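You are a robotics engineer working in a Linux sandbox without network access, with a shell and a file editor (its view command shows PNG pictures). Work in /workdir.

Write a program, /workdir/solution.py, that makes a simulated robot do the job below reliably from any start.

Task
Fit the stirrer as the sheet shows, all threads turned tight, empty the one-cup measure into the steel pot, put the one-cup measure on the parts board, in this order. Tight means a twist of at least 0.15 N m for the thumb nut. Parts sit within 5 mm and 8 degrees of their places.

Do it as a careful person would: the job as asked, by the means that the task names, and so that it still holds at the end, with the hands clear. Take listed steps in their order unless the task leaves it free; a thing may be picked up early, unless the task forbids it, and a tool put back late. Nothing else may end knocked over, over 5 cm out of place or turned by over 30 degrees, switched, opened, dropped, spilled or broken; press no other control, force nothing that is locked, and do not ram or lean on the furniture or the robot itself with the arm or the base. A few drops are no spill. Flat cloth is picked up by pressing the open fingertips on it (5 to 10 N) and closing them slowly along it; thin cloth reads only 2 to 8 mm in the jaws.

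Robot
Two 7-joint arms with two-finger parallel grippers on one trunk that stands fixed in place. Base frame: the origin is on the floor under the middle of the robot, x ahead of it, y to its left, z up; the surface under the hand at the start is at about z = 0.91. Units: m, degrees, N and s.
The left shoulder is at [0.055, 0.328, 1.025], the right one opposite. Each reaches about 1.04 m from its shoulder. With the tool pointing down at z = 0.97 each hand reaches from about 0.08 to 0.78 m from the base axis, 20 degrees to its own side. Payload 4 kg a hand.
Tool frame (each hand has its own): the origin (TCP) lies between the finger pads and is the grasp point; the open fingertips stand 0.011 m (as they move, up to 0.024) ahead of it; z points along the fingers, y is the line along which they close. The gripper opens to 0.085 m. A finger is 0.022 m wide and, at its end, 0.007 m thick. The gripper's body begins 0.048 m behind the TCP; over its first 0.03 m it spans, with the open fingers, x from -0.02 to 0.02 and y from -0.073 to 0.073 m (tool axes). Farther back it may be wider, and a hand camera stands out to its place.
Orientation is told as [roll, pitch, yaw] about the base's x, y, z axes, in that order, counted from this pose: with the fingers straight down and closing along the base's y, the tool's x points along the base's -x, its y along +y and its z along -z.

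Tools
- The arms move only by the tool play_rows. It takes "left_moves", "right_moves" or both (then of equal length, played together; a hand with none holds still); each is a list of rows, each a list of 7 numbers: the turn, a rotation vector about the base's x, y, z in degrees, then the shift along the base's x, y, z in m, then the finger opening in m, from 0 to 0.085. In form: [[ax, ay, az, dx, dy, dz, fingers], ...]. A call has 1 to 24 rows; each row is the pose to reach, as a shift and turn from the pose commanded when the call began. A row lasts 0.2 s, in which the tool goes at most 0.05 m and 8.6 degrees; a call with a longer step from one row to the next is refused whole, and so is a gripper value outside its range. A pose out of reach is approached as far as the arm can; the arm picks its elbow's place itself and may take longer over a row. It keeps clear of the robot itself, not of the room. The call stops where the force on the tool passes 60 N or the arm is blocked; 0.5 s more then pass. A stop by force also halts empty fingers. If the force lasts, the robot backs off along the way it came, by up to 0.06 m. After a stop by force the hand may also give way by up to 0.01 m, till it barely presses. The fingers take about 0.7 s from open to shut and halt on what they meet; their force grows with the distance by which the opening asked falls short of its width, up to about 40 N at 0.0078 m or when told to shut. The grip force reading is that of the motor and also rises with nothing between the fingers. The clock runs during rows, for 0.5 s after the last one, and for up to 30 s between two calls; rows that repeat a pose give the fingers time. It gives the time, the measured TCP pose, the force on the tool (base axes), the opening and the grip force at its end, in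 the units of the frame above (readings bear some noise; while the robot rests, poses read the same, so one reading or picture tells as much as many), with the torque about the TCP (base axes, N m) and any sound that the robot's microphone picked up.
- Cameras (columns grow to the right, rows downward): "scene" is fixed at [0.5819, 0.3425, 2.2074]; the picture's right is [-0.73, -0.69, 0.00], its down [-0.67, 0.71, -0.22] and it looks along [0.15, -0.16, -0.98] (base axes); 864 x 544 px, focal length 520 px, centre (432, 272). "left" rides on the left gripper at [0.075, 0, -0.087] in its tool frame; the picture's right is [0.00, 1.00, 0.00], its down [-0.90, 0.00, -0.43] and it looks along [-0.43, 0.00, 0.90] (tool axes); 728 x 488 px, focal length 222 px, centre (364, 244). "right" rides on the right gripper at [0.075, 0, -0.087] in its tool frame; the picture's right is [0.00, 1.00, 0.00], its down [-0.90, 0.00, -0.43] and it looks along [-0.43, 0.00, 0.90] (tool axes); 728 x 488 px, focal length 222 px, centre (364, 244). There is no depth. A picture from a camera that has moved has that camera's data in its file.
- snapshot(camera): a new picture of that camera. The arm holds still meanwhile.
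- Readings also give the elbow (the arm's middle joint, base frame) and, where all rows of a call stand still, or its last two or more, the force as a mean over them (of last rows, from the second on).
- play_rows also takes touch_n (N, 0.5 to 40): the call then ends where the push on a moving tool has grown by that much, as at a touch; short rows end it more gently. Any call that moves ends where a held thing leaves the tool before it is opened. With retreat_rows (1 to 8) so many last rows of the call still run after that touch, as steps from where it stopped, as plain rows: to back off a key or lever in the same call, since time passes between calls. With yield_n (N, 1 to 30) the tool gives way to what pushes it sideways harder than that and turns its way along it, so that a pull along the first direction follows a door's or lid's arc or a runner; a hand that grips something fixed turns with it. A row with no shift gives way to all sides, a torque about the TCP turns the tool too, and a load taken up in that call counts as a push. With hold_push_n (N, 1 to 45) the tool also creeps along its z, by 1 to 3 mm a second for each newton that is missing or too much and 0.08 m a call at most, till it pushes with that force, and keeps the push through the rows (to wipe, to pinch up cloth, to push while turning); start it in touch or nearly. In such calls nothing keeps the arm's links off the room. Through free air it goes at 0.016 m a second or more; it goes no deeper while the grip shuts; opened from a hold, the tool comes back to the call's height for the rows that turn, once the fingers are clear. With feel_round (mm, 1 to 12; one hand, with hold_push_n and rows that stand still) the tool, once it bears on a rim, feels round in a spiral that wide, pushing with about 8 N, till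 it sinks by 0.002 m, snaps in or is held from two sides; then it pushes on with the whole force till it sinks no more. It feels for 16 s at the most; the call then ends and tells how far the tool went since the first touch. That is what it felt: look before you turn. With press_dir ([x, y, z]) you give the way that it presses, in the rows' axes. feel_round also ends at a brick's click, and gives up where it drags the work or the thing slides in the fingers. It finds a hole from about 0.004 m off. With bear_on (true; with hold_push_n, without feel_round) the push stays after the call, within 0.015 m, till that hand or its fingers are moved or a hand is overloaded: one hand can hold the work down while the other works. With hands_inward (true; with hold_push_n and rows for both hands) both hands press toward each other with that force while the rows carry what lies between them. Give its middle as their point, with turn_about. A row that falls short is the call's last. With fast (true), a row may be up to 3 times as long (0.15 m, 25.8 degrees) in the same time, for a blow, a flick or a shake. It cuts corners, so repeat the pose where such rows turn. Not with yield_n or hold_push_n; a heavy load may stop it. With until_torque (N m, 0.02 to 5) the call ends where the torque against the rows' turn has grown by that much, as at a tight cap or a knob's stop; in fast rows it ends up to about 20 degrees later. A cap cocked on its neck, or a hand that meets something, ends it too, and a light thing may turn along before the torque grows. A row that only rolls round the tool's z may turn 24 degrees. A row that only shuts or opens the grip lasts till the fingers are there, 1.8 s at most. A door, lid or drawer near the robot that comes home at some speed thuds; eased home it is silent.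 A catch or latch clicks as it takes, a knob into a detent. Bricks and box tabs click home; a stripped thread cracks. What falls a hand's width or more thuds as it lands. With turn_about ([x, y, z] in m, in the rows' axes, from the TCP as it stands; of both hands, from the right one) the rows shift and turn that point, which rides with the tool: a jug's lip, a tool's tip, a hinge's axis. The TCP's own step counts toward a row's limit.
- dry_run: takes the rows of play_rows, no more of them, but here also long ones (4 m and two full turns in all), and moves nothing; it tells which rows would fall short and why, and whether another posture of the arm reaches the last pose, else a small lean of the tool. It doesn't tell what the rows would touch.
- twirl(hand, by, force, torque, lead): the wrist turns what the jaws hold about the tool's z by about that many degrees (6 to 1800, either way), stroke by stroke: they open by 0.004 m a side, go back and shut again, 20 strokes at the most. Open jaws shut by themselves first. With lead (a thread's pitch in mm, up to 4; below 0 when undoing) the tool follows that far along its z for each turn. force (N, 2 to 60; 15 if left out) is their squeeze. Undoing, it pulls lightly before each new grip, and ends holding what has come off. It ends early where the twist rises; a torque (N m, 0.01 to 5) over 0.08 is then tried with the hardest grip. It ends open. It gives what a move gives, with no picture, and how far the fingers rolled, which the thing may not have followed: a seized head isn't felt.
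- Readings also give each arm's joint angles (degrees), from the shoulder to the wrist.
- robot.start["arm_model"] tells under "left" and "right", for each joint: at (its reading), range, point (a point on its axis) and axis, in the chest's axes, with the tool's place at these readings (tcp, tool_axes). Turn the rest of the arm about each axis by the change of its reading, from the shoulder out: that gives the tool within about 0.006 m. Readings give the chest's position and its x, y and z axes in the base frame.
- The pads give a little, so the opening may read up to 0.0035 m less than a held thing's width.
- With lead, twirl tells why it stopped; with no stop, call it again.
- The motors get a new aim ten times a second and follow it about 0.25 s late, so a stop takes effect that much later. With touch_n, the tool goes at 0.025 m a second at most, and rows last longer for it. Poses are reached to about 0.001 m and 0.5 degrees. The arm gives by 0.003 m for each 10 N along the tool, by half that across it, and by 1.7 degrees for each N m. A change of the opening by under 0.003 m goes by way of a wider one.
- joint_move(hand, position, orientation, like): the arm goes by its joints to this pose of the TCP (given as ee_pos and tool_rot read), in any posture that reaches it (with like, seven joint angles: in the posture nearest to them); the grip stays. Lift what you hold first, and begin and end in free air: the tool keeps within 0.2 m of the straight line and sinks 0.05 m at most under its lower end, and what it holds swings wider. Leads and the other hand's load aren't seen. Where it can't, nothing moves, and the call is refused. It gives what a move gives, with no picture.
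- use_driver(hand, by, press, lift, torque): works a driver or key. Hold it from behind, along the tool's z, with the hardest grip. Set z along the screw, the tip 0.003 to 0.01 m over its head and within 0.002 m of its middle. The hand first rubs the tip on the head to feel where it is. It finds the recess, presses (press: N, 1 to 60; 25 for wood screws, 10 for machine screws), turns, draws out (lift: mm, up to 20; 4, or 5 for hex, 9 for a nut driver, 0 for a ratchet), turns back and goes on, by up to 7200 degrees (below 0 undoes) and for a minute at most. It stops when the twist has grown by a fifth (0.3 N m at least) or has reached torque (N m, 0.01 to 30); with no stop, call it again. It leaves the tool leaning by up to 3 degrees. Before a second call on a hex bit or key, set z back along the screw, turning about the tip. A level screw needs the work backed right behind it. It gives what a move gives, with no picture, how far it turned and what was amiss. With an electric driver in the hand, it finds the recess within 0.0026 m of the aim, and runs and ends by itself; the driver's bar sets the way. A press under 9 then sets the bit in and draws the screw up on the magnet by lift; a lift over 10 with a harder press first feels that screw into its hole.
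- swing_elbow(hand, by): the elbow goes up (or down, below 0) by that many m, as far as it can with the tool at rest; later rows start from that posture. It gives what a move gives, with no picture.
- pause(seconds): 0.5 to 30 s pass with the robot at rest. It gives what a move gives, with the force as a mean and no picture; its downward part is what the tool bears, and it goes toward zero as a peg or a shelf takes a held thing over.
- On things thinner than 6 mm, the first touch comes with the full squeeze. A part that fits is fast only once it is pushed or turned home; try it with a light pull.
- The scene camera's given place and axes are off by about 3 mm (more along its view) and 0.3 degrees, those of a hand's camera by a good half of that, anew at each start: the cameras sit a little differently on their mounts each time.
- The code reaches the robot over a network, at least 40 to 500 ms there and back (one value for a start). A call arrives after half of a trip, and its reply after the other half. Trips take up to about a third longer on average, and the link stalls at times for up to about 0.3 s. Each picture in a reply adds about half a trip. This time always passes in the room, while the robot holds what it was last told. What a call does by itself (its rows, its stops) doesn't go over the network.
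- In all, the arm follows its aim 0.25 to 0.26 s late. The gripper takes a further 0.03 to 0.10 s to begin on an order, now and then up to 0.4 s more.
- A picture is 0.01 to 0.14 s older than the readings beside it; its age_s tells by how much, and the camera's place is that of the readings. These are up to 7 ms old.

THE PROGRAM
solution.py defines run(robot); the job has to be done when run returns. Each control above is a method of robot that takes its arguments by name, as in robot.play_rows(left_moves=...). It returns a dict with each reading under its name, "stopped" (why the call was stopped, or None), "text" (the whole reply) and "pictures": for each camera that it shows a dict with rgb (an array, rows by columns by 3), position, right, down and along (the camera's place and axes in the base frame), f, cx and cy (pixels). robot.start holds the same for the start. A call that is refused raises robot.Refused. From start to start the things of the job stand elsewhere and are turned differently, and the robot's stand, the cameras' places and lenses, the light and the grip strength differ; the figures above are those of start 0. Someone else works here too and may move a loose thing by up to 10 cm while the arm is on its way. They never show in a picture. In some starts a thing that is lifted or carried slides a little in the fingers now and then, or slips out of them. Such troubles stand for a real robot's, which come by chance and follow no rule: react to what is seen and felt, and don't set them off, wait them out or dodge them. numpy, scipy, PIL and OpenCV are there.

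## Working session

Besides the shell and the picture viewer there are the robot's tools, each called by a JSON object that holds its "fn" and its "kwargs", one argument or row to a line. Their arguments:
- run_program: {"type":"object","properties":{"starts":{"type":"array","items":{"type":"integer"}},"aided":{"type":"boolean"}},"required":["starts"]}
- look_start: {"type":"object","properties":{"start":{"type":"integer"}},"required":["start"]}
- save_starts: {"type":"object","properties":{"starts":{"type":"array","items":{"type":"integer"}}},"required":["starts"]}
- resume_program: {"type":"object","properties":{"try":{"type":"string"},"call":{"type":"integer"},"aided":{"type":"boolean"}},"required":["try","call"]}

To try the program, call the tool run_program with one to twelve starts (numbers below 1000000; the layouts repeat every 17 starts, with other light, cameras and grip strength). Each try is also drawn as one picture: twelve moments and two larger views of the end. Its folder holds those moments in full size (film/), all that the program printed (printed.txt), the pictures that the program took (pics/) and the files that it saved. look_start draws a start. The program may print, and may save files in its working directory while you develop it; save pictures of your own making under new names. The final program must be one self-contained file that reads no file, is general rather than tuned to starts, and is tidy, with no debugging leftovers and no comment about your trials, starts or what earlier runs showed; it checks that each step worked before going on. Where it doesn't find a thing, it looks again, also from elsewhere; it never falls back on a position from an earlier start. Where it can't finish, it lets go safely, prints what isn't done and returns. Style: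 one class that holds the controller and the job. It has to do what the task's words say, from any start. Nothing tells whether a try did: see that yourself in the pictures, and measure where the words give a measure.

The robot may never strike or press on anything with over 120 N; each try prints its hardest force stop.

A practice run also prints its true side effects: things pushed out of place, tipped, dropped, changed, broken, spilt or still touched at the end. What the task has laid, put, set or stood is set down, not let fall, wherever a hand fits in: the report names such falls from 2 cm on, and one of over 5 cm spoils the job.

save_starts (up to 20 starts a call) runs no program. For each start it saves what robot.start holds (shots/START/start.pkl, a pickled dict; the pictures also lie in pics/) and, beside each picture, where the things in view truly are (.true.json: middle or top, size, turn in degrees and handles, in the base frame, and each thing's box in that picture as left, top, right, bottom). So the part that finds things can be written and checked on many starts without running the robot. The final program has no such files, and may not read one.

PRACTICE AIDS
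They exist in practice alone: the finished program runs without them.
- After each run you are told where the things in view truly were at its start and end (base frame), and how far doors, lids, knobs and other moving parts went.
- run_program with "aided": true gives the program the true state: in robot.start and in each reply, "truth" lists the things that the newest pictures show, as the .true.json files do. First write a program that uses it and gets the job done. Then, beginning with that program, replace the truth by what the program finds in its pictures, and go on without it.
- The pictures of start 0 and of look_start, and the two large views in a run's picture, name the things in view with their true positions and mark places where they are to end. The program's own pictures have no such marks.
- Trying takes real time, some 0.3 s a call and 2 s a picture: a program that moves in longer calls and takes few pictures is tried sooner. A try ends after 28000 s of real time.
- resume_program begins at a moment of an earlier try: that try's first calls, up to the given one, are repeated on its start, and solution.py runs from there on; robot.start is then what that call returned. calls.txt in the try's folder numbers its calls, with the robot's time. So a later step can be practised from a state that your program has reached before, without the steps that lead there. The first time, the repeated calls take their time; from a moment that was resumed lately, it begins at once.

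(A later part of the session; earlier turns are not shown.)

```bash
cd /workdir/dev; cat h2.py; cat lg.sh; ls /workdir/runs | tail -5
```

```text
import pickle, json, traceback
np.set_printoptions(precision=4,suppress=True,linewidth=250)
TRUE={'pot':'steel pot','board':'parts board','paddle':'stirring paddle','shaft':'stirring paddle','hex':'stirring paddle','stud':'stirring paddle','bridge':'stirrer bridge','hole':'stirrer bridge','crank':'crank arm','nut':'thumb nut','thermometer':'milk thermometer','stem':'milk thermometer','cup':'one-cup measure','handle':'steel pot'}
class Dev(StirrerJob):
    def __init__(s,robot):
        s.f=open('log.txt','w'); s.n=0; s.T={}; s.k=0
        super().__init__(robot); s.upd(robot.start)
    def upd(s,o):
        for t in o.get('truth',[]):
            if 'centre' in t: s.T[t['name']]=dict(t,n=s.n)
    def log(s,*a): print(*a,file=s.f,flush=True)
    def state(s): return {k:v for k,v in s.__dict__.items() if k not in('robot','now','f','T','lastpic')}
    def call(s,name,**k):
        if s.now['t']>s.LIMIT: raise KeyError('dev time limit')
        o=super().call(name,**k); s.n+=1; s.upd(o)
        h='right' if ('right_moves' in k and 'left_moves' not in k) or k.get('hand')=='right' else 'left'
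        if name=='pause': pass
        elif name not in('snapshot','dry_run'):
            extra=[l for l in o['text'].split('\n') if not l.startswith(('left_','right_','chest','t:','left joints','right joints'))]
            p,R=s.pose(h); import inspect
            who='<'.join(f.function for f in inspect.stack()[2:6] if f.function not in('run','<module>','attempt','wrapped','_run_code','run_path','_run_module_code'))
            s.log(' #%d'%s.n,who,h[0] if h=='right' else '','t%.0f'%o['t'],p,'az%.1f tl%.1f'%(azimuth_of(R),np.degrees(np.arccos(-R[2,2]))),'F',o[h+'_ft_force'],'T',o[h+'_wrist_torque'][2],'w',o[h+'_gripper_width'],*[e.replace("(left hand): ","").replace("the force on the tool changed by as much as was asked; the commanded pose now lies on the row's line, as far along as the tool got","TOUCH").replace("the torque grew by the amount asked; the commanded pose is now the measured one","TORQUE")[:260] for e in extra])
        else: s.lastpic=o
        return o
    def look(s,camera='left'):
        v=super().look(camera); o=s.lastpic; s.k+=1; name='p%03d'%s.n
        d={k:x for k,x in {**s.now,**o}.items() if k!='pictures'}; d['pic']=o['pictures'][camera]; d['camera']=camera; d['state']=s.state()
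        pickle.dump(d,open(name+'.pkl','wb')); s.log(' #%d'%s.n,'PIC',camera); return v
    CHEAT=False
    def find(s,name,view,around,reach,*a,**k):
        r=super().find(name,view,around,reach,*a,**k)
        if r is None and s.CHEAT and TRUE[name] in s.T and reach!=0.008:
            t=s.T[TRUE[name]]; y=t['yaw']; c=vec(*t['centre'])+{'pot':-.0945,'cup':-.0435,'crank':.0227}.get(name,0)*heading(y)
            s.log('!! MISSED',name); print('MISSED',name,s.n); return at_height(c,around[2]),y
        return r
    SPY=False; LIMIT=1100
    def spy(s,tag):
        if not s.T: return 0
        s.call('snapshot',camera='left'); n,c,p=[s.T[k]['yaw'] for k in('thumb nut','crank arm','stirring paddle')]
        s.log('   SPY',tag,'nut-paddle %d crank-paddle %d paddle %d'%(wrap(n-p),wrap(c-p,60),p)); return wrap(c-p,60)
    def run_nut_down(s):
        s.spy('before run down'); super().run_nut_down(); s.spy('seated')

    def true(s,name):
        t=s.T.get(TRUE.get(name))
        if not t: return ''
        c=vec(*t['centre']); y=t['yaw']; f,top=t['foot_top_z']
        c=c+{'pot':-.0945,'handle':-.0945,'cup':-.0435,'crank':.0227,'hole':.08}.get(name,0)*heading(y)
        return 'TRUE %s y%.0f tl%d z%.3f-%.3f%s'%(c[:2].round(4),y,t['tilt'],f,top,'' if t['n']==s.n else ' (old)')
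    def note(s,name,place,axes,score,share):
        s.log('   >',name,place,'y%.1f tl%.1f'%(bearing(axes[:,0]),np.degrees(np.arccos(np.clip(axes[2,2],-1,1)))),'sc%.2f sh%.2f'%(score,share),s.true(name.split()[-1]))
for _n in 'prepare fit_paddle fit_bridge fit_crank start_nut centre_crank tighten_nut align_stirrer fit_thermometer empty_cup put_cup'.split():
    def _w(n):
        def wrapped(s,*a):
            if a: return getattr(StirrerJob,n)(s,*a)
            s.log('==',n,'from call',s.n); pickle.dump(s.state(),open('state_%s_%d.pkl'%(n,s.n),'wb'))
            try: return getattr(StirrerJob,n)(s)
            except Exception as e:
                s.log('!!',n,repr(e)); raise
            finally: s.log('   truth:',*['\n      '+k+' '+s.true(k) for k in('pot','paddle','bridge','crank','nut','thermometer','cup') if s.T and n in('tighten_nut','align_stirrer','put_cup')])
        return wrapped
    setattr(Dev,_n,_w(_n))
STEPS='prepare fit_paddle fit_bridge fit_crank start_nut centre_crank tighten_nut align_stirrer fit_thermometer empty_cup put_cup'.split()
RESUME=None
def run(robot):
    s=Dev(robot)
    try:
        if RESUME is None: s.run()
        else:
            s.__dict__.update(pickle.loads(RESUME[1]))
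            for n in STEPS[STEPS.index(RESUME[0]):]:
                if not s.attempt(getattr(s,n)) or n==RESUME[2]: break
    except (RuntimeError,KeyError) as e:
        print('FAILED',repr(e))
#!/bin/bash
# lg.sh run from-regex to-regex : compact log
sed -n "/$2/,/${3:-ZZZZ}/p" /workdir/runs/$1/log.txt | grep -v ' PIC ' | grep -v '^ #[0-9]* move<travel' | sed 's/<[a-z_<]* / /; s/  */ /g; s/\[ /[/g; s/ tl0.0//; s/ tl0 / /' | cut -c1-${4:-170}
036_start127
036_start131
036_start133
037_start123
037_start133
```

{"fn": "run_program", "kwargs": {
  "starts": [123,131,133,118,124,128,117],
  "aided": true
}}

```text
start 123: the program ran to its end; ended at 678 s after 283 calls; force stops 0; side effects: none; picture: runs/038_start123/film.png
truly, at the start (base frame, m): stirring paddle middle [0.412, 0.014, 0.992], turned -42.0 degrees; stirrer bridge middle [0.494, -0.179, 0.934], turned -87.0 degrees; crank arm middle [0.369, -0.128, 0.94], turned -79.0 degrees; milk thermometer middle [0.401, -0.279, 0.98], turned -87.0 degrees; thumb nut middle [0.391, -0.208, 0.926], turned -87.0 degrees; one-cup measure middle [0.396, 0.307, 0.936], turned 159.0 degrees; steel pot middle [0.711, 0.116, 1.0], turned -64.0 degrees; parts board top [0.42, -0.111, 0.918], turned -87.0 degrees; kitchen scale tare button middle [0.574, 0.43, 0.929], slid to -0.0 (shut 0.0, open 0.002); parts board middle [0.42, -0.111, 0.939], turned -87.0 degrees; glass measuring jug middle [0.657, -0.273, 0.968], turned -78.0 degrees; short wooden spoon middle [0.66, 0.362, 0.918], turned 0.0 degrees; kitchen scale middle [0.66, 0.485, 0.919], turned -90.0 degrees; black pot trivet middle [0.67, 0.2, 0.919], turned -90.0 degrees; top left drawer unit drawer middle [0.522, 0.272, 0.779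], slid to 0.0 (shut 0.0, open 0.475); milk bottle cap middle [0.749, -0.148, 1.158], turned -90.0 degrees
truly, at the end (base frame, m): stirring paddle middle [0.672, 0.199, 1.007], turned -64.0 degrees; stirrer bridge middle [0.671, 0.199, 1.046], turned 27.0 degrees; crank arm middle [0.682, 0.178, 1.085], turned -64.0 degrees; milk thermometer middle [0.743, 0.235, 1.014], turned -44.0 degrees; thumb nut middle [0.672, 0.199, 1.079], turned -19.0 degrees; one-cup measure middle [0.398, -0.027, 0.944], turned 118.0 degrees; steel pot middle [0.712, 0.115, 1.0], turned -64.0 degrees; parts board top [0.42, -0.111, 0.918], turned -87.0 degrees; orange bottle cap middle [0.693, -0.677, 1.085], turned 178.0 degrees; parts board middle [0.42, -0.111, 0.939], turned -87.0 degrees; orange bottle cap middle [0.74, -0.616, 1.085], turned -128.0 degrees; small milk bottle middle [0.693, -0.677, 1.0], turned 178.0 degrees; small milk bottle middle [0.74, -0.616, 1.0], turned -128.0 degrees; lid middle [0.653, -0.935, 1.141], turned -152.0 degrees; milk bottle cap middle [0.749, -0.148, 1.158], turned -90.0 degrees; cream carton middle [0.653, -0.935, 1.026], turned -152.0 degrees
truly, parts that move: kitchen scale tare button slides from 0 (shut) to 2 (open) mm: -0 at the start, -0 to -0 on the way, -0 at the end; top left drawer unit drawer slides from 0 (shut) to 475 (open) mm: 0 at the start, 0 to 0 on the way, 0 at the end; dial turns from 0 (shut) to 355 (open) degrees: 0 at the start, 0 to 0 on the way, 0 at the end; cooker oven dial turns from 0 (shut) to 260 (open) degrees: 0 at the start, 0 to 0 on the way, 0 at the end
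Done.

start 131: the program ran to its end; ended at 686 s after 315 calls; force stops 0; side effects: none; picture: runs/038_start131/film.png
truly, at the start (base frame, m): stirring paddle middle [0.461, -0.002, 0.992], turned -43.0 degrees; stirrer bridge middle [0.536, -0.197, 0.934], turned -88.0 degrees; crank arm middle [0.413, -0.142, 0.94], turned -80.0 degrees; milk thermometer middle [0.441, -0.294, 0.98], turned -88.0 degrees; thumb nut middle [0.432, -0.223, 0.926], turned -88.0 degrees; one-cup measure middle [0.441, 0.224, 0.936], turned -10.0 degrees; steel pot middle [0.761, 0.116, 1.0], turned -64.0 degrees; parts board top [0.465, -0.127, 0.918], turned -88.0 degrees; parts board middle [0.465, -0.127, 0.939], turned -88.0 degrees; kitchen scale tare button middle [0.624, 0.43, 0.929], slid to -0.0 (shut 0.0, open 0.002); glass measuring jug middle [0.707, -0.273, 0.968], turned -78.0 degrees; top left drawer unit drawer middle [0.572, 0.272, 0.779], slid to 0.0 (shut 0.0, open 0.475); short wooden spoon middle [0.71, 0.362, 0.918], turned 0.0 degrees; kitchen scale middle [0.71, 0.485, 0.919], turned -90.0 degrees; black pot trivet middle [0.72, 0.2, 0.919], turned -90.0 degrees
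truly, at the end (base frame, m): stirring paddle middle [0.722, 0.2, 1.007], turned -64.0 degrees; stirrer bridge middle [0.722, 0.201, 1.046], turned 27.0 degrees; crank arm middle [0.732, 0.179, 1.085], turned -65.0 degrees; milk thermometer middle [0.793, 0.236, 1.014], turned -44.0 degrees; thumb nut middle [0.722, 0.2, 1.079], turned -15.0 degrees; one-cup measure middle [0.449, -0.041, 0.944], turned 114.0 degrees; steel pot middle [0.762, 0.115, 1.0], turned -64.0 degrees; parts board top [0.465, -0.127, 0.918], turned -88.0 degrees; parts board middle [0.465, -0.127, 0.939], turned -88.0 degrees; orange bottle cap middle [0.743, -0.677, 1.085], turned 178.0 degrees; small milk bottle middle [0.743, -0.677, 1.0], turned 178.0 degrees; orange bottle cap middle [0.79, -0.616, 1.085], turned -128.0 degrees; lid middle [0.703, -0.935, 1.141], turned -152.0 degrees; small milk bottle middle [0.79, -0.616, 1.0], turned -128.0 degrees; cream carton middle [0.703, -0.935, 1.026], turned -152.0 degrees; milk bottle cap middle [0.799, -0.148, 1.158], turned -90.0 degrees
truly, parts that move: kitchen scale tare button slides from 0 (shut) to 2 (open) mm: -0 at the start, -0 to -0 on the way, -0 at the end; top left drawer unit drawer slides from 0 (shut) to 475 (open) mm: 0 at the start, 0 to 0 on the way, 0 at the end; dial turns from 0 (shut) to 355 (open) degrees: 0 at the start, 0 to 0 on the way, 0 at the end
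Done.

start 133: the program ran to its end; ended at 703 s after 283 calls; force stops 0; side effects: none; picture: runs/038_start133/film.png
truly, at the start (base frame, m): stirring paddle middle [0.511, -0.099, 0.992], turned -46.0 degrees; stirrer bridge middle [0.576, -0.298, 0.934], turned -91.0 degrees; crank arm middle [0.455, -0.236, 0.94], turned -83.0 degrees; milk thermometer middle [0.475, -0.39, 0.98], turned -91.0 degrees; thumb nut middle [0.47, -0.318, 0.926], turned -91.0 degrees; one-cup measure middle [0.53, 0.211, 0.936], turned -120.0 degrees; steel pot middle [0.811, 0.016, 1.0], turned -64.0 degrees; parts board top [0.508, -0.224, 0.918], turned -91.0 degrees; parts board middle [0.508, -0.224, 0.939], turned -91.0 degrees; kitchen scale tare button middle [0.674, 0.33, 0.929], slid to -0.0 (shut 0.0, open 0.002); cooker oven dial middle [0.39, 0.58, 0.833], turned to 0.0 degrees (shut 0.0, open 260.0); glass measuring jug middle [0.757, -0.373, 0.968], turned -78.0 degrees; kitchen scale middle [0.76, 0.385, 0.919], turned -90.0 degrees
truly, at the end (base frame, m): stirring paddle middle [0.772, 0.1, 1.007], turned -64.0 degrees; stirrer bridge middle [0.772, 0.1, 1.046], turned 26.0 degrees; crank arm middle [0.782, 0.079, 1.085], turned -65.0 degrees; milk thermometer middle [0.844, 0.136, 1.014], turned -55.0 degrees; thumb nut middle [0.772, 0.1, 1.079], turned -26.0 degrees; one-cup measure middle [0.493, -0.139, 0.944], turned 114.0 degrees; steel pot middle [0.811, 0.015, 1.0], turned -64.0 degrees; parts board top [0.508, -0.224, 0.918], turned -91.0 degrees; parts board middle [0.508, -0.224, 0.939], turned -91.0 degrees; orange bottle cap middle [0.793, -0.777, 1.085], turned 178.0 degrees; orange bottle cap middle [0.84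, -0.716, 1.085], turned -128.0 degrees; small milk bottle middle [0.793, -0.777, 1.0], turned 178.0 degrees
truly, parts that move: kitchen scale tare button slides from 0 (shut) to 2 (open) mm: -0 at the start, -0 to -0 on the way, -0 at the end; cooker oven dial turns from 0 (shut) to 260 (open) degrees: 0 at the start, 0 to 0 on the way, 0 at the end; top left drawer unit drawer slides from 0 (shut) to 475 (open) mm: 0 at the start, 0 to 0 on the way, 0 at the end; dial turns from 0 (shut) to 355 (open) degrees: 0 at the start, 0 to 0 on the way, 0 at the end
Done.

start 118: the program ran to its end; ended at 616 s after 262 calls; force stops 0; side effects: none; picture: runs/038_start118/film.png
truly, at the start (base frame, m): stirring paddle middle [0.553, 0.043, 0.992], turned -45.0 degrees; stirrer bridge middle [0.625, -0.153, 0.934], turned -90.0 degrees; crank arm middle [0.503, -0.095, 0.94], turned -82.0 degrees; milk thermometer middle [0.527, -0.248, 0.98], turned -90.0 degrees; thumb nut middle [0.52, -0.177, 0.926], turned -90.0 degrees; one-cup measure middle [0.555, 0.357, 0.936], turned -129.0 degrees; steel pot middle [0.861, 0.166, 1.0], turned -64.0 degrees; parts board top [0.554, -0.082, 0.918], turned -90.0 degrees; parts board middle [0.554, -0.082, 0.939], turned -90.0 degrees; kitchen scale tare button middle [0.724, 0.48, 0.929], slid to -0.0 (shut 0.0, open 0.002)
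truly, at the end (base frame, m): stirring paddle middle [0.822, 0.251, 1.007], turned -67.0 degrees; stirrer bridge middle [0.823, 0.252, 1.046], turned 27.0 degrees; crank arm middle [0.832, 0.23, 1.085], turned -64.0 degrees; milk thermometer middle [0.894, 0.288, 1.014], turned -41.0 degrees; thumb nut middle [0.822, 0.251, 1.079], turned -85.0 degrees; one-cup measure middle [0.538, 0.005, 0.944], turned 114.0 degrees; steel pot middle [0.862, 0.165, 1.0], turned -64.0 degrees; parts board top [0.554, -0.082, 0.918], turned -90.0 degrees; parts board middle [0.554, -0.082, 0.939], turned -90.0 degrees; orange bottle cap middle [0.843, -0.627, 1.085], turned 178.0 degrees
truly, parts that move: kitchen scale tare button slides from 0 (shut) to 2 (open) mm: -0 at the start, -0 to -0 on the way, -0 at the end; dial turns from 0 (shut) to 355 (open) degrees: 0 at the start, 0 to 0 on the way, 0 at the end; top left drawer unit drawer slides from 0 (shut) to 475 (open) mm: 0 at the start, 0 to 0 on the way, 0 at the end; left base cupboard door turns from 0 (shut) to 108 (open) degrees: 0 at the start, 0 to 0 on the way, 0 at the end; second left drawer unit drawer slides from 0 (shut) to 475 (open) mm: 0 at the start, 0 to 0 on the way, 0 at the end; cooker oven dial turns from 0 (shut) to 260 (open) degrees: 0 at the start, 0 to 0 on the way, 0 at the end
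Done.

start 124: the program ran to its end; ended at 677 s after 285 calls; force stops 0; side effects: none; picture: runs/038_start124/film.png
truly, at the start (base frame, m): stirring paddle middle [0.469, 0.163, 0.992], turned -41.0 degrees; stirrer bridge middle [0.551, -0.029, 0.934], turned -86.0 degrees; crank arm middle [0.426, 0.022, 0.94], turned -78.0 degrees; milk thermometer middle [0.459, -0.13, 0.98], turned -86.0 degrees; thumb nut middle [0.448, -0.059, 0.926], turned -86.0 degrees; one-cup measure middle [0.456, 0.379, 0.936], turned -165.0 degrees; steel pot middle [0.761, 0.216, 1.0], turned -64.0 degrees; parts board top [0.477, 0.038, 0.918], turned -86.0 degrees; kitchen scale tare button middle [0.624, 0.53, 0.929], slid to -0.0 (shut 0.0, open 0.002); parts board middle [0.477, 0.038, 0.939], turned -86.0 degrees; glass measuring jug middle [0.707, -0.173, 0.968], turned -78.0 degrees; black pot trivet middle [0.72, 0.3, 0.919], turned -90.0 degrees; top left drawer unit drawer middle [0.572, 0.372, 0.779], slid to 0.0 (shut 0.0, open 0.475); short wooden spoon middle [0.71, 0.462, 0.918], turned 0.0 degrees; orange bottle cap middle [0.743, -0.577, 1.085], turned 178.0 degrees
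truly, at the end (base frame, m): stirring paddle middle [0.722, 0.303, 1.007], turned -64.0 degrees; stirrer bridge middle [0.722, 0.302, 1.046], turned 26.0 degrees; crank arm middle [0.731, 0.282, 1.085], turned -65.0 degrees; milk thermometer middle [0.795, 0.338, 1.014], turned -34.0 degrees; thumb nut middle [0.722, 0.303, 1.079], turned -12.0 degrees; one-cup measure middle [0.453, 0.123, 0.944], turned 120.0 degrees; steel pot middle [0.762, 0.215, 1.0], turned -64.0 degrees; parts board top [0.477, 0.038, 0.918], turned -86.0 degrees; parts board middle [0.477, 0.038, 0.939], turned -86.0 degrees; orange bottle cap middle [0.743, -0.577, 1.085], turned 178.0 degrees; lid middle [0.703, -0.835, 1.141], turned -152.0 degrees; cream carton middle [0.703, -0.835, 1.026], turned -152.0 degrees; small milk bottle middle [0.743, -0.577, 1.0], turned 178.0 degrees; orange bottle cap middle [0.79, -0.516, 1.085], turned -128.0 degrees; small milk bottle middle [0.79, -0.516, 1.0], turned -128.0 degrees
truly, parts that move: kitchen scale tare button slides from 0 (shut) to 2 (open) mm: -0 at the start, -0 to -0 on the way, -0 at the end; top left drawer unit drawer slides from 0 (shut) to 475 (open) mm: 0 at the start, 0 to 0 on the way, 0 at the end; dial turns from 0 (shut) to 355 (open) degrees: 0 at the start, 0 to 0 on the way, 0 at the end
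Done.

start 128: the program ran to its end; ended at 649 s after 282 calls; force stops 0; side effects: none; picture: runs/038_start128/film.png
truly, at the start (base frame, m): stirring paddle middle [0.465, 0.077, 0.992], turned -42.0 degrees; stirrer bridge middle [0.545, -0.116, 0.934], turned -87.0 degrees; crank arm middle [0.421, -0.064, 0.94], turned -79.0 degrees; milk thermometer middle [0.451, -0.216, 0.98], turned -87.0 degrees; thumb nut middle [0.441, -0.145, 0.926], turned -87.0 degrees; one-cup measure middle [0.481, 0.32, 0.936], turned -128.0 degrees; steel pot middle [0.761, 0.166, 1.0], turned -64.0 degrees; parts board top [0.472, -0.048, 0.918], turned -87.0 degrees; kitchen scale tare button middle [0.624, 0.48, 0.929], slid to -0.0 (shut 0.0, open 0.002); parts board middle [0.472, -0.048, 0.939], turned -87.0 degrees; glass measuring jug middle [0.707, -0.223, 0.968], turned -78.0 degrees; top left drawer unit drawer middle [0.572, 0.322, 0.779], slid to 0.0 (shut 0.0, open 0.475); black pot trivet middle [0.72, 0.25, 0.919], turned -90.0 degrees; short wooden spoon middle [0.71, 0.412, 0.918], turned 0.0 degrees; kitchen scale middle [0.71, 0.535, 0.919], turned -90.0 degrees
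truly, at the end (base frame, m): stirring paddle middle [0.721, 0.251, 1.007], turned -66.0 degrees; stirrer bridge middle [0.72, 0.251, 1.046], turned 27.0 degrees; crank arm middle [0.731, 0.23, 1.085], turned -65.0 degrees; milk thermometer middle [0.791, 0.287, 1.014], turned -40.0 degrees; thumb nut middle [0.721, 0.251, 1.079], turned -23.0 degrees; one-cup measure middle [0.451, 0.038, 0.944], turned 117.0 degrees; steel pot middle [0.762, 0.165, 1.0], turned -64.0 degrees; parts board top [0.472, -0.048, 0.918], turned -87.0 degrees; parts board middle [0.472, -0.048, 0.939], turned -87.0 degrees; orange bottle cap middle [0.743, -0.627, 1.085], turned 178.0 degrees; lid middle [0.703, -0.885, 1.141], turned -152.0 degrees; small milk bottle middle [0.743, -0.627, 1.0], turned 178.0 degrees; orange bottle cap middle [0.79, -0.566, 1.085], turned -128.0 degrees; cream carton middle [0.703, -0.885, 1.026], turned -152.0 degrees; small milk bottle middle [0.79, -0.566, 1.0], turned -128.0 degrees; milk bottle cap middle [0.799, -0.098, 1.158], turned -90.0 degrees
truly, parts that move: kitchen scale tare button slides from 0 (shut) to 2 (open) mm: -0 at the start, -0 to -0 on the way, -0 at the end; top left drawer unit drawer slides from 0 (shut) to 475 (open) mm: 0 at the start, 0 to 0 on the way, 0 at the end; dial turns from 0 (shut) to 355 (open) degrees: 0 at the start, 0 to 0 on the way, 0 at the end
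Done.

start 117: the program ran to its end; ended at 771 s after 309 calls; force stops 0; side effects: one cup tipped; one cup on the floor; one cup was dropped, not set down; picture: runs/038_start117/film.png
truly, at the start (base frame, m): stirring paddle middle [0.562, -0.033, 0.992], turned -43.0 degrees; stirrer bridge middle [0.638, -0.228, 0.934], turned -88.0 degrees; crank arm middle [0.514, -0.173, 0.94], turned -80.0 degrees; milk thermometer middle [0.542, -0.326, 0.98], turned -88.0 degrees; thumb nut middle [0.534, -0.254, 0.926], turned -88.0 degrees; one-cup measure middle [0.552, 0.246, 0.936], turned -134.0 degrees; steel pot middle [0.861, 0.066, 1.0], turned -64.0 degrees; parts board top [0.566, -0.158, 0.918], turned -88.0 degrees; parts board middle [0.566, -0.158, 0.939], turned -88.0 degrees; kitchen scale tare button middle [0.724, 0.38, 0.929], slid to -0.0 (shut 0.0, open 0.002); cooker oven dial middle [0.44, 0.63, 0.833], turned to 0.0 degrees (shut 0.0, open 260.0)
truly, at the end (base frame, m): stirring paddle middle [0.822, 0.149, 1.007], turned -63.0 degrees; stirrer bridge middle [0.821, 0.15, 1.046], turned 26.0 degrees; crank arm middle [0.833, 0.129, 1.085], turned -64.0 degrees; milk thermometer middle [0.892, 0.185, 1.014], turned -43.0 degrees; thumb nut middle [0.822, 0.149, 1.079], turned -14.0 degrees; one-cup measure middle [0.233, 0.256, 0.026], turned 171.0 degrees; steel pot middle [0.861, 0.065, 1.0], turned -64.0 degrees; parts board top [0.566, -0.158, 0.918], turned -88.0 degrees; orange bottle cap middle [0.843, -0.727, 1.085], turned 178.0 degrees
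truly, parts that move: kitchen scale tare button slides from 0 (shut) to 2 (open) mm: -0 at the start, -0 to -0 on the way, -0 at the end; cooker oven dial turns from 0 (shut) to 260 (open) degrees: 0 at the start, 0 to 0 on the way, 0 at the end; dial turns from 0 (shut) to 355 (open) degrees: 0 at the start, 0 to 0 on the way, 0 at the end; top left drawer unit drawer slides from 0 (shut) to 475 (open) mm: 0 at the start, 0 to 0 on the way, 0 at the end; second left drawer unit drawer slides from 0 (shut) to 475 (open) mm: 0 at the start, 0 to 0 on the way, 0 at the end
Trouble: the cup left the fingers.
Trouble: the cup is not to be seen.
Trouble: the cup is not to be seen.
Trouble: the cup is not to be seen.
Not done: put the measure on the parts board.
```

```bash
cd /workdir; grep 'SPY\|!!\|TILTED' runs/038*/log.txt | sed 's/runs.038_//; s/.log.txt//' | cut -c1-140; echo; dev/lg.sh 038_start117 '== empty_cup' ZZZ 200 | head -70
```

```text
start117:   SPY before run down nut-paddle -5 crank-paddle 1 paddle -61
start117:   SPY seated nut-paddle 60 crank-paddle -11 paddle -62
start117:   SPY centred nut-paddle 110 crank-paddle 0 paddle -62
start117:   SPY before run down nut-paddle 110 crank-paddle 0 paddle -62
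start117:   SPY seated nut-paddle 60 crank-paddle 0 paddle -56
start117:   SPY before run down nut-paddle 49 crank-paddle 0 paddle -57
start117:   SPY seated nut-paddle 49 crank-paddle 0 paddle -53
start117:   SPY tight nut-paddle 48 crank-paddle -1 paddle -53
start117:!! put_cup RuntimeError('the cup left the fingers')
start117:!! put_cup RuntimeError('the cup is not to be seen')
start117:!! put_cup RuntimeError('the cup is not to be seen')
start117:!! put_cup RuntimeError('the cup is not to be seen')
start118:TILTED NUT
start118:   SPY before run down nut-paddle 3 crank-paddle 0 paddle -62
start118:   SPY seated nut-paddle -6 crank-paddle -8 paddle -62
start118:   SPY centred nut-paddle 65 crank-paddle 3 paddle -61
start118:   SPY before run down nut-paddle 65 crank-paddle 3 paddle -61
start118:   SPY seated nut-paddle -2 crank-paddle 3 paddle -59
start118:   SPY tight nut-paddle -19 crank-paddle 2 paddle -59
start123:   SPY before run down nut-paddle -4 crank-paddle 0 paddle -62
start123:   SPY seated nut-paddle 57 crank-paddle -11 paddle -63
start123:   SPY centred nut-paddle 128 crank-paddle 1 paddle -63
start123:   SPY before run down nut-paddle 128 crank-paddle 1 paddle -63
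start123:   SPY seated nut-paddle 61 crank-paddle 0 paddle -60
start123:   SPY tight nut-paddle 46 crank-paddle 0 paddle -61
start124:TILTED NUT
start124:   SPY before run down nut-paddle 6 crank-paddle 0 paddle -62
start124:   SPY seated nut-paddle 59 crank-paddle -10 paddle -63
start124:   SPY centred nut-paddle 124 crank-paddle -1 paddle -62
start124:   SPY before run down nut-paddle 124 crank-paddle -1 paddle -62
start124:   SPY seated nut-paddle 61 crank-paddle -1 paddle -59
start124:   SPY tight nut-paddle 51 crank-paddle -2 paddle -59
start128:TILTED NUT
start128:   SPY before run down nut-paddle 2 crank-paddle 0 paddle -62
start128:   SPY seated nut-paddle 57 crank-paddle -10 paddle -63
start128:   SPY centred nut-paddle 115 crank-paddle 2 paddle -62
start128:   SPY before run down nut-paddle 115 crank-paddle 2 paddle -62
start128:   SPY seated nut-paddle 61 crank-paddle 2 paddle -59
start128:   SPY tight nut-paddle 44 crank-paddle 2 paddle -59
start131:   SPY before run down nut-paddle -2 crank-paddle 0 paddle -63
start131:   SPY seated nut-paddle 59 crank-paddle -10 paddle -62
start131:   SPY centred nut-paddle 110 crank-paddle 0 paddle -61
start131:   SPY before run down nut-paddle 110 crank-paddle 0 paddle -61
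start131:   SPY seated nut-paddle 60 crank-paddle 0 paddle -59
start131:   SPY before run down nut-paddle 50 crank-paddle -1 paddle -60
start131:   SPY seated nut-paddle 50 crank-paddle 0 paddle -55
start131:   SPY tight nut-paddle 49 crank-paddle -1 paddle -53
start133:   SPY before run down nut-paddle -11 crank-paddle 0 paddle -63
start133:   SPY seated nut-paddle 57 crank-paddle -10 paddle -62
start133:   SPY centred nut-paddle 128 crank-paddle -1 paddle -61
start133:   SPY before run down nut-paddle 128 crank-paddle -1 paddle -61
start133:   SPY seated nut-paddle 55 crank-paddle 0 paddle -58
start133:   SPY tight nut-paddle 38 crank-paddle -1 paddle -58

== empty_cup from call 263
 > cup [0.5807 0.2768 0.962 ] y-133.9 sc0.78 sh0.90 TRUE [0.5822 0.2773] y-134 z0.910-0.962
 > cup [0.5805 0.2763 0.962 ] y-134.1 sc0.78 sh0.64 TRUE [0.5822 0.2773] y-134 z0.910-0.962
 #268 move t648 [0.5333 0.2278 1.0132] az46.1 tl54.8 F [0.6, -0.2, 1.0] T 0.01 w 0.0454
 #269 grasp t651 [0.5338 0.2282 0.9626] az46.1 tl55.4 F [0.2, 0.5, 0.9] T -0.01 w 0.0454
 > cup [0.5808 0.2767 0.962 ] y-134.1 sc0.79 sh0.62 TRUE [0.5822 0.2773] y-134 z0.910-0.962
 #271 move t653 [0.5331 0.2272 0.9615] az45.5 tl54.8 F [0.2, -0.2, -0.4] T 0.02 w 0.0454
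 #272 fingers t654 [0.5331 0.2272 0.9616] az45.6 tl54.7 F [-0.8, -0.4, -0.5] T 0.0 w 0.0181
 #273 move t656 [0.5333 0.227 0.981 ] az45.4 tl54.7 F [-0.2, -0.2, -1.3] T -0.01 w 0.0181
 > held cup [0.7634 0.244 1.1367] y-142.9 tl24.9 sc0.00 sh0.67 TRUE [0.7587 0.2412] y-143 tl22 z1.071-1.181
 > pot [0.8187 0.1496 1.046 ] y0.0 sc0.00 sh0.63 TRUE [0.8196 0.1499] y-64 z0.928-1.072
 #276 move t664 [0.71 0.2066 1.1265] az36.4 tl79.6 F [0.2, 0.2, -2.4] T 0.0 w 0.0181
 #277 empty_cup t669 [0.7239 0.1871 1.121 ] az-21.8 tl79.7 F [-0.6, -1.0, -2.0] T 0.03 w 0.0181
 #278 empty_cup t675 [0.735 0.1571 1.1169] az-135.9 tl83.1 F [0.0, 0.4, -0.8] T 0.02 w 0.0181
 #279 empty_cup t678 [0.7346 0.1486 1.1118] az-139.4 tl83.9 F [0.4, -0.1, -2.1] T 0.03 w 0.0181
 #280 empty_cup t683 [0.7106 0.2063 1.1273] az36.8 tl79.3 F [0.2, 0.3, -0.5] T -0.03 w 0.0181
 #281 move t684 [0.7117 0.2069 1.1476] az36.7 tl79.3 F [0.0, 0.2, -0.6] T 0.0 w 0.0181
 > held cup [0.7648 0.2466 1.1464] y-143.4 tl4.6 sc0.00 sh0.86 TRUE [0.7707 0.2492] y-143 tl4 z1.085-1.148
 > grain [0. 0. 0.] y0.0 sc1.39 sh0.00 
 truth:
== put_cup from call 282
!! put_cup RuntimeError('the cup left the fingers')
 truth: 
 pot TRUE [0.8196 0.1499] y-64 z0.928-1.072 
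 paddle TRUE [0.822 0.149] y-63 z0.933-1.081 
 bridge TRUE [0.821 0.15 ] y26 z1.036-1.056 
 crank TRUE [0.843 0.1086] y-64 z1.063-1.107 
 nut TRUE [0.822 0.149] y-14 z1.071-1.087 
 thermometer TRUE [0.892 0.185] y-43 z0.952-1.076 
 cup TRUE [0.2584 0.072 ] y-35 tl119 z0.463-0.643
 #284 fingers t690 [0.5095 -0.0874 1.2093] az-6.5 tl39.8 F [-0.1, 0.7, -0.3] T 0.01 w 0.0358 heard: thud
 #285 move t692 [0.5096 -0.0871 1.2493] az-6.5 tl39.8 F [-0.6, -0.7, -0.5] T 0.0 w 0.0358
== put_cup from call 285
 > cup [0.2879 0.2012 0.962 ] y-95.9 sc0.56 sh0.54 TRUE [0.276 0.2492] y171 tl180 z0.000-0.052
 > cup [0.2874 0.272 0.962 ] y-123.7 sc0.57 sh0.54 TRUE [0.276 0.2492] y171 tl180 z0.000-0.052
 > cup [0.2872 0.1281 0.962 ] y-106.1 sc0.60 sh0.40 TRUE [0.276 0.2492] y171 tl180 z0.000-0.052
!! put_cup RuntimeError('the cup is not to be seen')
 truth: 
 pot TRUE [0.8196 0.1499] y-64 z0.928-1.072 
 paddle TRUE [0.822 0.149] y-63 z0.933-1.081 
 bridge TRUE [0.821 0.15 ] y26 z1.036-1.056 
 crank TRUE [0.843 0.1086] y-64 z1.063-1.107 
 nut TRUE [0.822 0.149] y-14 z1.071-1.087 
 thermometer TRUE [0.892 0.185] y-43 z0.952-1.076 
 cup TRUE [0.276 0.2492] y171 tl180 z0.000-0.052
 #292 fingers t718 [0.3789 0.1793 1.2194] az-7.8 tl30.0 F [-0.1, 0.6, 0.1] T -0.02 w 0.085
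 #293 move t720 [0.3791 0.1786 1.2598] az-7.8 tl30.0 F [0.2, -0.5, 0.0] T 0.01 w 0.085
== put_cup from call 293
 > cup [0.2886 0.1998 0.962 ] y-119.3 sc0.56 sh0.54 TRUE [0.276 0.2492] y171 tl180 z0.000-0.052
 > cup [0.2864 0.2734 0.962 ] y-118.3 sc0.57 sh0.45 TRUE [0.276 0.2492] y171 tl180 z0.000-0.052
 > cup [0.2882 0.1276 0.962 ] y-107.9 sc0.56 sh0.49 TRUE [0.276 0.2492] y171 tl180 z0.000-0.052
!! put_cup RuntimeError('the cup is not to be seen')
 truth: 
 pot TRUE [0.8196 0.1499] y-64 z0.928-1.072 
 paddle TRUE [0.822 0.149] y-63 z0.933-1.081 
 bridge TRUE [0.821 0.15 ] y26 z1.036-1.056 
 crank TRUE [0.843 0.1086] y-64 z1.063-1.107 
 nut TRUE [0.822 0.149] y-14 z1.071-1.087 
 thermometer TRUE [0.892 0.185] y-43 z0.952-1.076 
 cup TRUE [0.276 0.2492] y171 tl180 z0.000-0.052
 #300 fingers t744 [0.3798 0.1809 1.2208] az-8.2 tl29.9 F [-0.1, -0.4, 0.7] T 0.0 w 0.085
 #301 move t746 [0.3797 0.1816 1.2603] az-8.2 tl29.9 F [0.1, 0.5, -0.4] T -0.01 w 0.085
== put_cup from call 301
 > cup [0.2888 0.1986 0.962 ] y-117.4 sc0.58 sh0.49 TRUE [0.276 0.2492] y171 tl180 z0.000-0.052
 > cup [0.2871 0.274 0.962 ] y-123.6 sc0.57 sh0.54 TRUE [0.276 0.2492] y171 tl180 z0.000-0.052
 > cup [0.2881 0.1267 0.962 ] y-103.7 sc0.58 sh0.43 TRUE [0.276 0.2492] y171 tl180 z0.000-0.052
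!! put_cup RuntimeError('the cup is not to be seen')
 truth: 
 pot TRUE [0.8196 0.1499] y-64 z0.928-1.072 
 paddle TRUE [0.822 0.149] y-63 z0.933-1.081 
```

View /workdir/runs/038_start117/film.png

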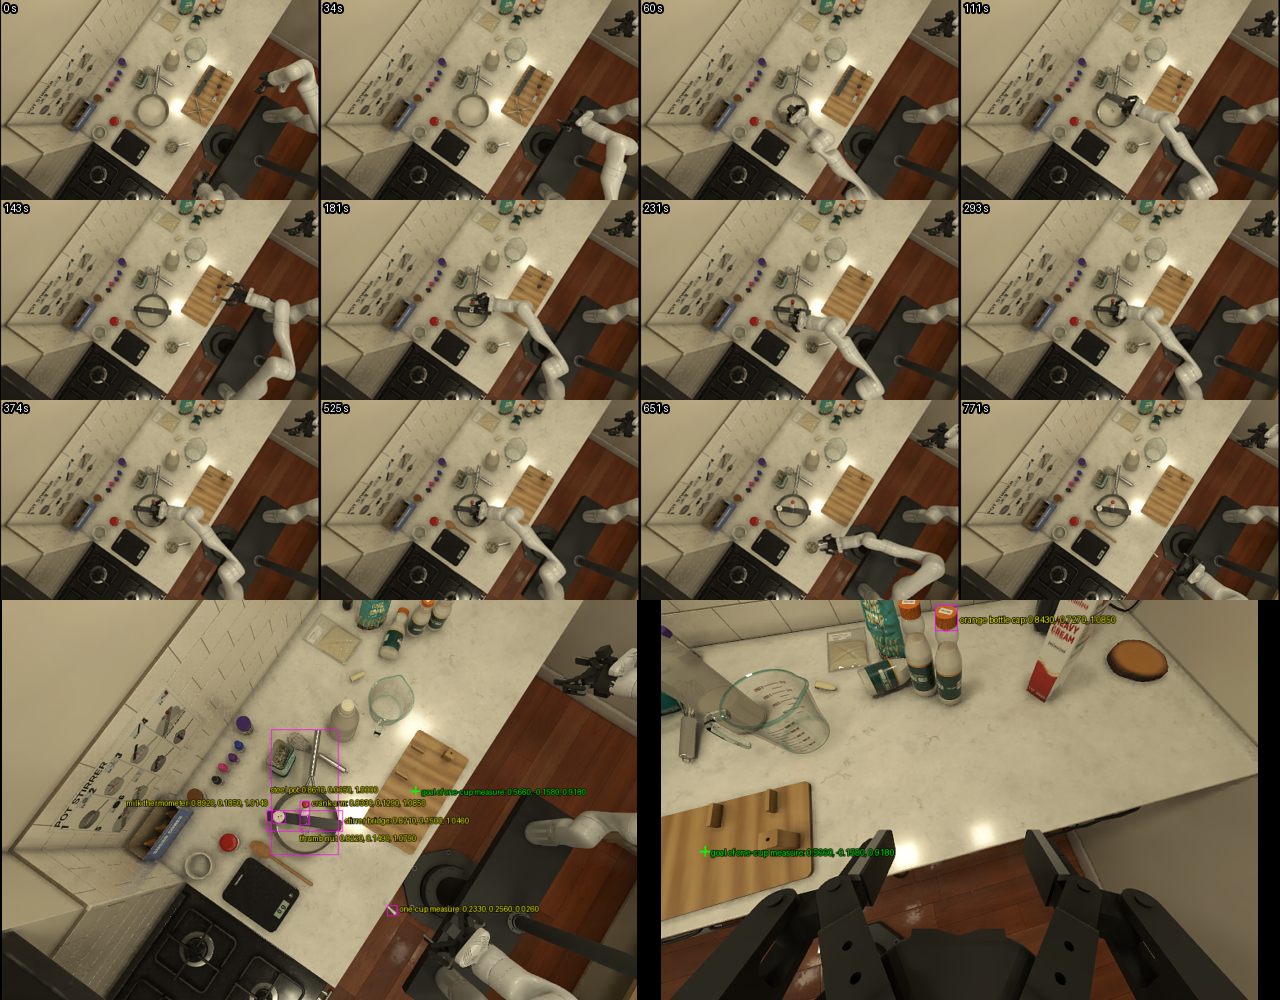

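```bash
cd /workdir; sed -n '/== put_cup from call 282/,/truth/p' runs/038_start117/log.txt | cut -c1-420; grep -l 'left the fingers' runs/*/log.txt runs/*/printed.txt; for f in $(grep -l 'left the fingers' runs/*/log.txt); do echo $f; grep -B1 -m1 'left the fingers' $f | cut -c1-330; done; ls runs/038_start117
```

```text
== put_cup from call 282
 #283 move<travel<spot<seek  t689 [ 0.5085 -0.0887  1.2099] az-6.7 tl39.8 F [-1.0, -1.5, -0.1] T 0.09 w 0.0 heard: thud stopped in row 18 the held thing left the tool; the commanded pose is now the measured one
!! put_cup RuntimeError('the cup left the fingers')
   truth: 
runs/032_start109/log.txt
runs/034_start117/log.txt
runs/034_start118/log.txt
runs/035_start118/log.txt
runs/035_start131/log.txt
runs/036_start123/log.txt
runs/038_start117/log.txt
runs/032_start109/printed.txt
runs/034_start117/printed.txt
runs/034_start118/printed.txt
runs/035_start118/printed.txt
runs/035_start122/printed.txt
runs/035_start131/printed.txt
runs/036_start123/printed.txt
runs/038_start117/printed.txt
runs/032_start109/log.txt
 #215 move<travel<put_cup  t590 [0.3753 0.0671 0.9877] az-65.2 tl54.9 F [-0.1, -0.8, 0.7] T 0.02 w 0.0001
!! put_cup RuntimeError('the cup left the fingers')
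runs/034_start117/log.txt
 #49 move<rise<pick<fit_bridge  t115 [ 0.6387 -0.2275  0.9829] az-88.3 tl50.1 F [-0.1, 0.6, 0.0] T -0.01 w 0.0
!! fit_bridge RuntimeError('the bridge left the fingers')
runs/034_start118/log.txt
 #64 move<rise<pick<fit_crank  t131 [ 0.5007 -0.1194  0.9919] az8.3 tl51.9 F [0.2, 0.7, 1.1] T -0.01 w 0.0
!! fit_crank RuntimeError('the crank left the fingers')
runs/035_start118/log.txt
 #279 move<travel<put_cup  t604 [0.5253 0.0266 0.9949] az-64.6 tl56.3 F [-0.1, -0.3, 0.1] T -0.01 w 0.0
!! put_cup RuntimeError('the cup left the fingers')
runs/035_start131/log.txt
 #244 lower<fit_thermometer  t515 [0.7879 0.2377 1.1341] az-12.0 tl47.6 F [0.5, 0.2, 0.3] T 0.02 w 0.0 stopped in row 12 the held thing left the tool; the commanded pose is now the measured one
!! fit_thermometer RuntimeError('the thermometer left the fingers')
runs/036_start123/log.txt
 #42 rise<pick<pick<fit_bridge  t98 [ 0.4929 -0.1784  0.9841] az-86.3 tl40.0 F [0.3, -0.2, 0.7] T 0.0 w 0.0001 stopped in row 6 the held thing left the tool; the commanded pose is now the measured one
!! fit_bridge RuntimeError('the bridge left the fingers')
runs/038_start117/log.txt
 #283 move<travel<spot<seek  t689 [ 0.5085 -0.0887  1.2099] az-6.7 tl39.8 F [-1.0, -1.5, -0.1] T 0.09 w 0.0 heard: thud stopped in row 18 the held thing left the tool; the commanded pose is now the measured one
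!! put_cup RuntimeError('the cup left the fingers')
calls.txt
film
film.png
log.txt
p005.pkl
p007.pkl
p008.pkl
p010.pkl
p011.pkl
p013.pkl
p015.pkl
p017.pkl
p020.pkl
p026.pkl
p034.pkl
p036.pkl
p038.pkl
p041.pkl
p047.pkl
p056.pkl
p058.pkl
p060.pkl
p063.pkl
p069.pkl
p090.pkl
p092.pkl
p094.pkl
p097.pkl
p103.pkl
p113.pkl
p186.pkl
p191.pkl
p195.pkl
p209.pkl
p222.pkl
p229.pkl
p231.pkl
p233.pkl
p235.pkl
p238.pkl
p243.pkl
p246.pkl
p248.pkl
p263.pkl
p265.pkl
p267.pkl
p270.pkl
p275.pkl
p282.pkl
p287.pkl
p289.pkl
p291.pkl
p295.pkl
p297.pkl
p299.pkl
p303.pkl
p305.pkl
p307.pkl
pics
printed.txt
solution.py
state_align_stirrer_220.pkl
state_centre_crank_178.pkl
state_empty_cup_263.pkl
state_fit_bridge_34.pkl
state_fit_crank_54.pkl
state_fit_paddle_13.pkl
state_fit_thermometer_229.pkl
state_prepare_0.pkl
state_put_cup_282.pkl
state_put_cup_285.pkl
state_put_cup_293.pkl
state_put_cup_301.pkl
state_start_nut_88.pkl
state_tighten_nut_192.pkl
```

```bash
cd /workdir; for r in 118 124 128 131; do echo $r $(grep -c 'run_nut_down<run_nut_down.*az' runs/038_start$r/log.txt) $(grep 'twist' runs/038_start$r/log.txt | cut -c1-110); done; dev/lg.sh 038_start118 'TILTED' 'before run' 150; dev/lg.sh 038_start118 '== tighten_nut' 'SPY tight' 150; grep -h 'held cup' runs/038*/log.txt | cut -c1-120; grep -h 'close_on<grasp<take_cup' runs/038*/log.txt | cut -c1-150
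```

```text
118 68 > twist stopped in row 22 (left hand): the torque grew by the amount asked; the commanded pose is now the m
124 66 > twist stopped in row 19 (left hand): the torque grew by the amount asked; the commanded pose is now the m
128 66 > twist stopped in row 21 (left hand): the torque grew by the amount asked; the commanded pose is now the m
131 69 > twist None [13.815 0.3563 0. ] y0.0 tl0.0 sc0.00 sh0.00 > twist stopped in row 14 (left hand): the torque grew by the amount asked; the commanded pose is now the m
TILTED NUT
 #87 move t186 [0.8189 0.2503 1.1164] az30.2 tl30.9 F [0.0, 0.3, 0.2] T -0.02 w 0.0253
 #88 lower t188 [0.8186 0.2507 1.109 ] az30.2 tl31.1 F [0.4, 0.3, 1.3] T 0.0 w 0.0253 stopped in row 11 TOUCH
 #89 start_nut t192 [0.8187 0.2556 1.1083] az-41.2 tl31.8 F [-0.6, 1.4, 7.9] T 0.03 w 0.0253
 #90 press t194 [0.8196 0.2545 1.1087] az-41.8 tl31.0 F [-0.7, -0.1, 1.2] T 0.03 w 0.0253
 #91 fingers t195 [0.8187 0.2547 1.1083] az-41.8 tl31.0 F [0.2, 0.2, -0.4] T 0.0 w 0.036
 #92 move t197 [0.7959 0.2533 1.1481] az-41.8 tl31.0 F [-0.3, 0.1, -0.5] T 0.0 w 0.036
 truth:
 SPY before run down nut-paddle 3 crank-paddle 0 paddle -62
== tighten_nut from call 176
 SPY before run down nut-paddle 65 crank-paddle 3 paddle -61
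 > pot [0.821 0.2508 1.046 ] y0.0 sc0.00 sh0.75 TRUE [0.8206 0.2509] y-64 z0.928-1.072
 > crank [0.8473 0.2125 1.071 ] y-57.8 sc0.00 sh0.52 TRUE [0.848 0.2107] y-58 z1.062-1.107
 > shaft [0.8231 0.251 1.062 ] y-57.8 sc0.00 sh0.52 TRUE [0.823 0.25 ] y-61 z0.933-1.081
 #180 move t440 [0.8171 0.2472 1.104 ] az30.4 tl39.7 F [0.0, -0.5, 1.9] T 0.0 w 0.0364
 #181 fingers t441 [0.8171 0.2472 1.1045] az30.4 tl39.8 F [0.6, -0.1, 0.7] T 0.02 w 0.0262
 #182 run_nut_down t444 [0.8177 0.2545 1.1037] az-35.3 tl41.1 F [-0.8, -0.6, 0.1] T -0.04 w 0.0257 stopped in row 11 TORQUE
 #183 fingers t445 [0.8177 0.2548 1.1035] az-35.3 tl41.1 F [0.1, -0.6, 0.6] T -0.02 w 0.0366
 SPY seated nut-paddle -2 crank-paddle 3 paddle -59
 #185 move t448 [0.818 0.2478 1.1046] az30.2 tl40.2 F [-0.6, 0.0, -0.2] T -0.05 w 0.0366
 #186 fingers t450 [0.8177 0.2479 1.1051] az30.6 tl40.2 F [-0.4, 0.6, 0.4] T 0.01 w 0.026
 #187 tighten_nut t458 [0.8182 0.2516 1.1024] az-6.9 tl41.5 F [0.4, 0.4, 0.2] T -0.04 w 0.0251 stopped in row 22 TORQUE
 > twist stopped in row 22 (left hand): the torque grew by the amount asked; the commanded pose is now the measured one [15. 0.38 0. ] y0.0 sc0.00 sh0
 #188 fingers t459 [0.8191 0.2514 1.1022] az-6.9 tl41.5 F [0.2, 0.0, -0.6] T -0.01 w 0.036
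 #189 move t461 [0.8194 0.2524 1.1517] az-6.9 tl41.5 F [-0.8, 0.0, -0.6] T -0.03 w 0.036
 truth: 
 pot TRUE [0.8206 0.2499] y-64 z0.928-1.072 
 paddle TRUE [0.824 0.251] y-59 z0.933-1.081 
 bridge TRUE [0.823 0.25 ] y26 z1.036-1.056 
 crank TRUE [0.8494 0.213 ] y-57 z1.063-1.107 
 nut TRUE [0.824 0.251] y-78 z1.071-1.087 
 thermometer TRUE [0.527 -0.248] y-90 tl2 z0.917-1.043 
 cup TRUE [0.5824 0.3908] y-129 z0.910-0.962
 SPY tight nut-paddle -19 crank-paddle 2 paddle -59
   > held cup [0.7634 0.244  1.1367] y-142.9 tl24.9 sc0.00 sh0.67 TRUE [0.7587 0.2412] y-143 tl22 z1.071-1.181
   > held cup [0.7648 0.2466 1.1464] y-143.4 tl4.6 sc0.00 sh0.86 TRUE [0.7707 0.2492] y-143 tl4 z1.085-1.148
   > held cup [0.7677 0.3476 1.1693] y-143.3 tl1.5 sc0.00 sh0.80 TRUE [0.7697 0.3492] y-143 tl0 z1.114-1.167
   > held cup [0.7694 0.3503 1.1469] y-143.0 tl0.1 sc0.00 sh0.74 TRUE [0.7727 0.3522] y-143 tl2 z1.089-1.145
   > held cup [ 0.5563 -0.0315  1.0462] y116.6 tl1.0 sc0.00 sh0.82 TRUE [ 0.5574 -0.0344] y115 tl1 z0.990-1.046
   > held cup [0.6165 0.2944 1.17  ] y-143.4 tl0.6 sc0.00 sh0.83 TRUE [0.6202 0.2966] y-144 tl0 z1.115-1.168
   > held cup [0.6182 0.2969 1.1484] y-143.2 tl2.5 sc0.00 sh0.76 TRUE [0.6227 0.2992] y-143 tl3 z1.089-1.149
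   > held cup [ 0.4183 -0.0616  1.0481] y118.6 tl0.5 sc0.00 sh0.91 TRUE [ 0.4194 -0.0644] y118 tl1 z0.992-1.048
   > held cup [0.6664 0.3923 1.1397] y-143.6 tl21.8 sc0.00 sh0.65 TRUE [0.6642 0.3906] y-144 tl22 z1.072-1.181
   > held cup [0.6696 0.3984 1.1453] y-143.6 tl2.4 sc0.00 sh0.77 TRUE [0.6742 0.4006] y-144 tl0 z1.090-1.143
   > held cup [0.4754 0.0889 1.0475] y117.2 tl3.4 sc0.00 sh0.85 TRUE [0.4764 0.0866] y118 tl3 z0.992-1.052
   > held cup [0.6712 0.3523 1.162 ] y-141.1 tl2.8 sc0.00 sh0.76 TRUE [0.6707 0.3472] y-143 tl0 z1.115-1.167
   > held cup [0.6689 0.3448 1.1521] y-142.9 tl2.1 sc0.00 sh0.70 TRUE [0.6712 0.3456] y-144 tl1 z1.097-1.152
   > held cup [0.4694 0.0001 1.0479] y119.0 tl0.6 sc0.00 sh0.84 TRUE [ 0.4707 -0.0028] y117 tl1 z0.992-1.048
   > held cup [0.6686 0.297  1.1674] y-143.9 tl0.7 sc0.00 sh0.74 TRUE [0.6722 0.2986] y-144 tl0 z1.113-1.165
   > held cup [0.6698 0.2993 1.1459] y-143.2 tl2.7 sc0.00 sh0.72 TRUE [0.6732 0.2996] y-144 tl2 z1.089-1.145
   > held cup [ 0.4646 -0.0786  1.0463] y118.2 tl0.4 sc0.00 sh0.83 TRUE [ 0.4651 -0.0811] y116 tl1 z0.990-1.046
   > held cup [0.7221 0.201  1.1501] y-142.0 tl15.7 sc0.00 sh0.51 TRUE [0.7227 0.1972] y-143 tl0 z1.115-1.167
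   > held cup [0.7099 0.1883 1.1654] y-144.7 tl14.2 sc0.00 sh0.73 TRUE [0.7212 0.1956] y-144 tl15 z1.080-1.174
   > held cup [ 0.5113 -0.1747  1.049 ] y114.7 tl0.3 sc0.00 sh0.93 TRUE [ 0.5134 -0.1774] y115 tl1 z0.993-1.048
 #272 fingers<close_on<grasp<take_cup  t654 [0.5331 0.2272 0.9616] az45.6 tl54.7 F [-0.8, -0.4, -0.5] T 0.0 w 0.0181
 #239 fingers<close_on<grasp<take_cup  t559 [0.5399 0.3367 0.962 ] az51.8 tl54.7 F [-0.1, 0.2, 0.9] T 0.02 w 0.018
 #250 fingers<close_on<grasp<take_cup  t598 [0.3703 0.3159 0.9629] az-20.7 tl0.2 F [0.0, -0.3, 0.3] T 0.02 w 0.018
 #260 fingers<close_on<grasp<take_cup  t619 [0.3958 0.3485 0.9619] az-54.9 tl55.1 F [-0.5, -0.7, 0.4] T -0.01 w 0.0181
 #253 fingers<close_on<grasp<take_cup  t589 [0.4309 0.3726 0.9624] az14.8 tl0.2 F [-0.1, -0.1, 0.8] T 0.03 w 0.0184
 #263 fingers<close_on<grasp<take_cup  t610 [0.4552 0.3355 0.9626] az48.8 tl55.2 F [-0.1, 0.2, 0.6] T 0.02 w 0.0178
 #260 fingers<close_on<grasp<take_cup  t594 [0.4676 0.2979 0.9622] az52.5 tl55.2 F [-0.5, 0.5, 0.1] T 0.01 w 0.0179
 #281 fingers<close_on<grasp<take_cup  t600 [0.4658 0.2204 0.962 ] az-10.3 tl0.3 F [-0.2, 1.0, 0.5] T -0.01 w 0.0181
 #292 fingers<close_on<grasp<take_cup  t627 [0.3987 0.3006 0.9621] az-87.8 tl54.7 F [0.2, -0.4, 0.1] T -0.02 w 0.0181
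 #261 fingers<close_on<grasp<take_cup  t642 [0.5204 0.1874 0.9625] az60.6 tl55.4 F [0.4, 0.0, 0.0] T 0.03 w 0.0183
```

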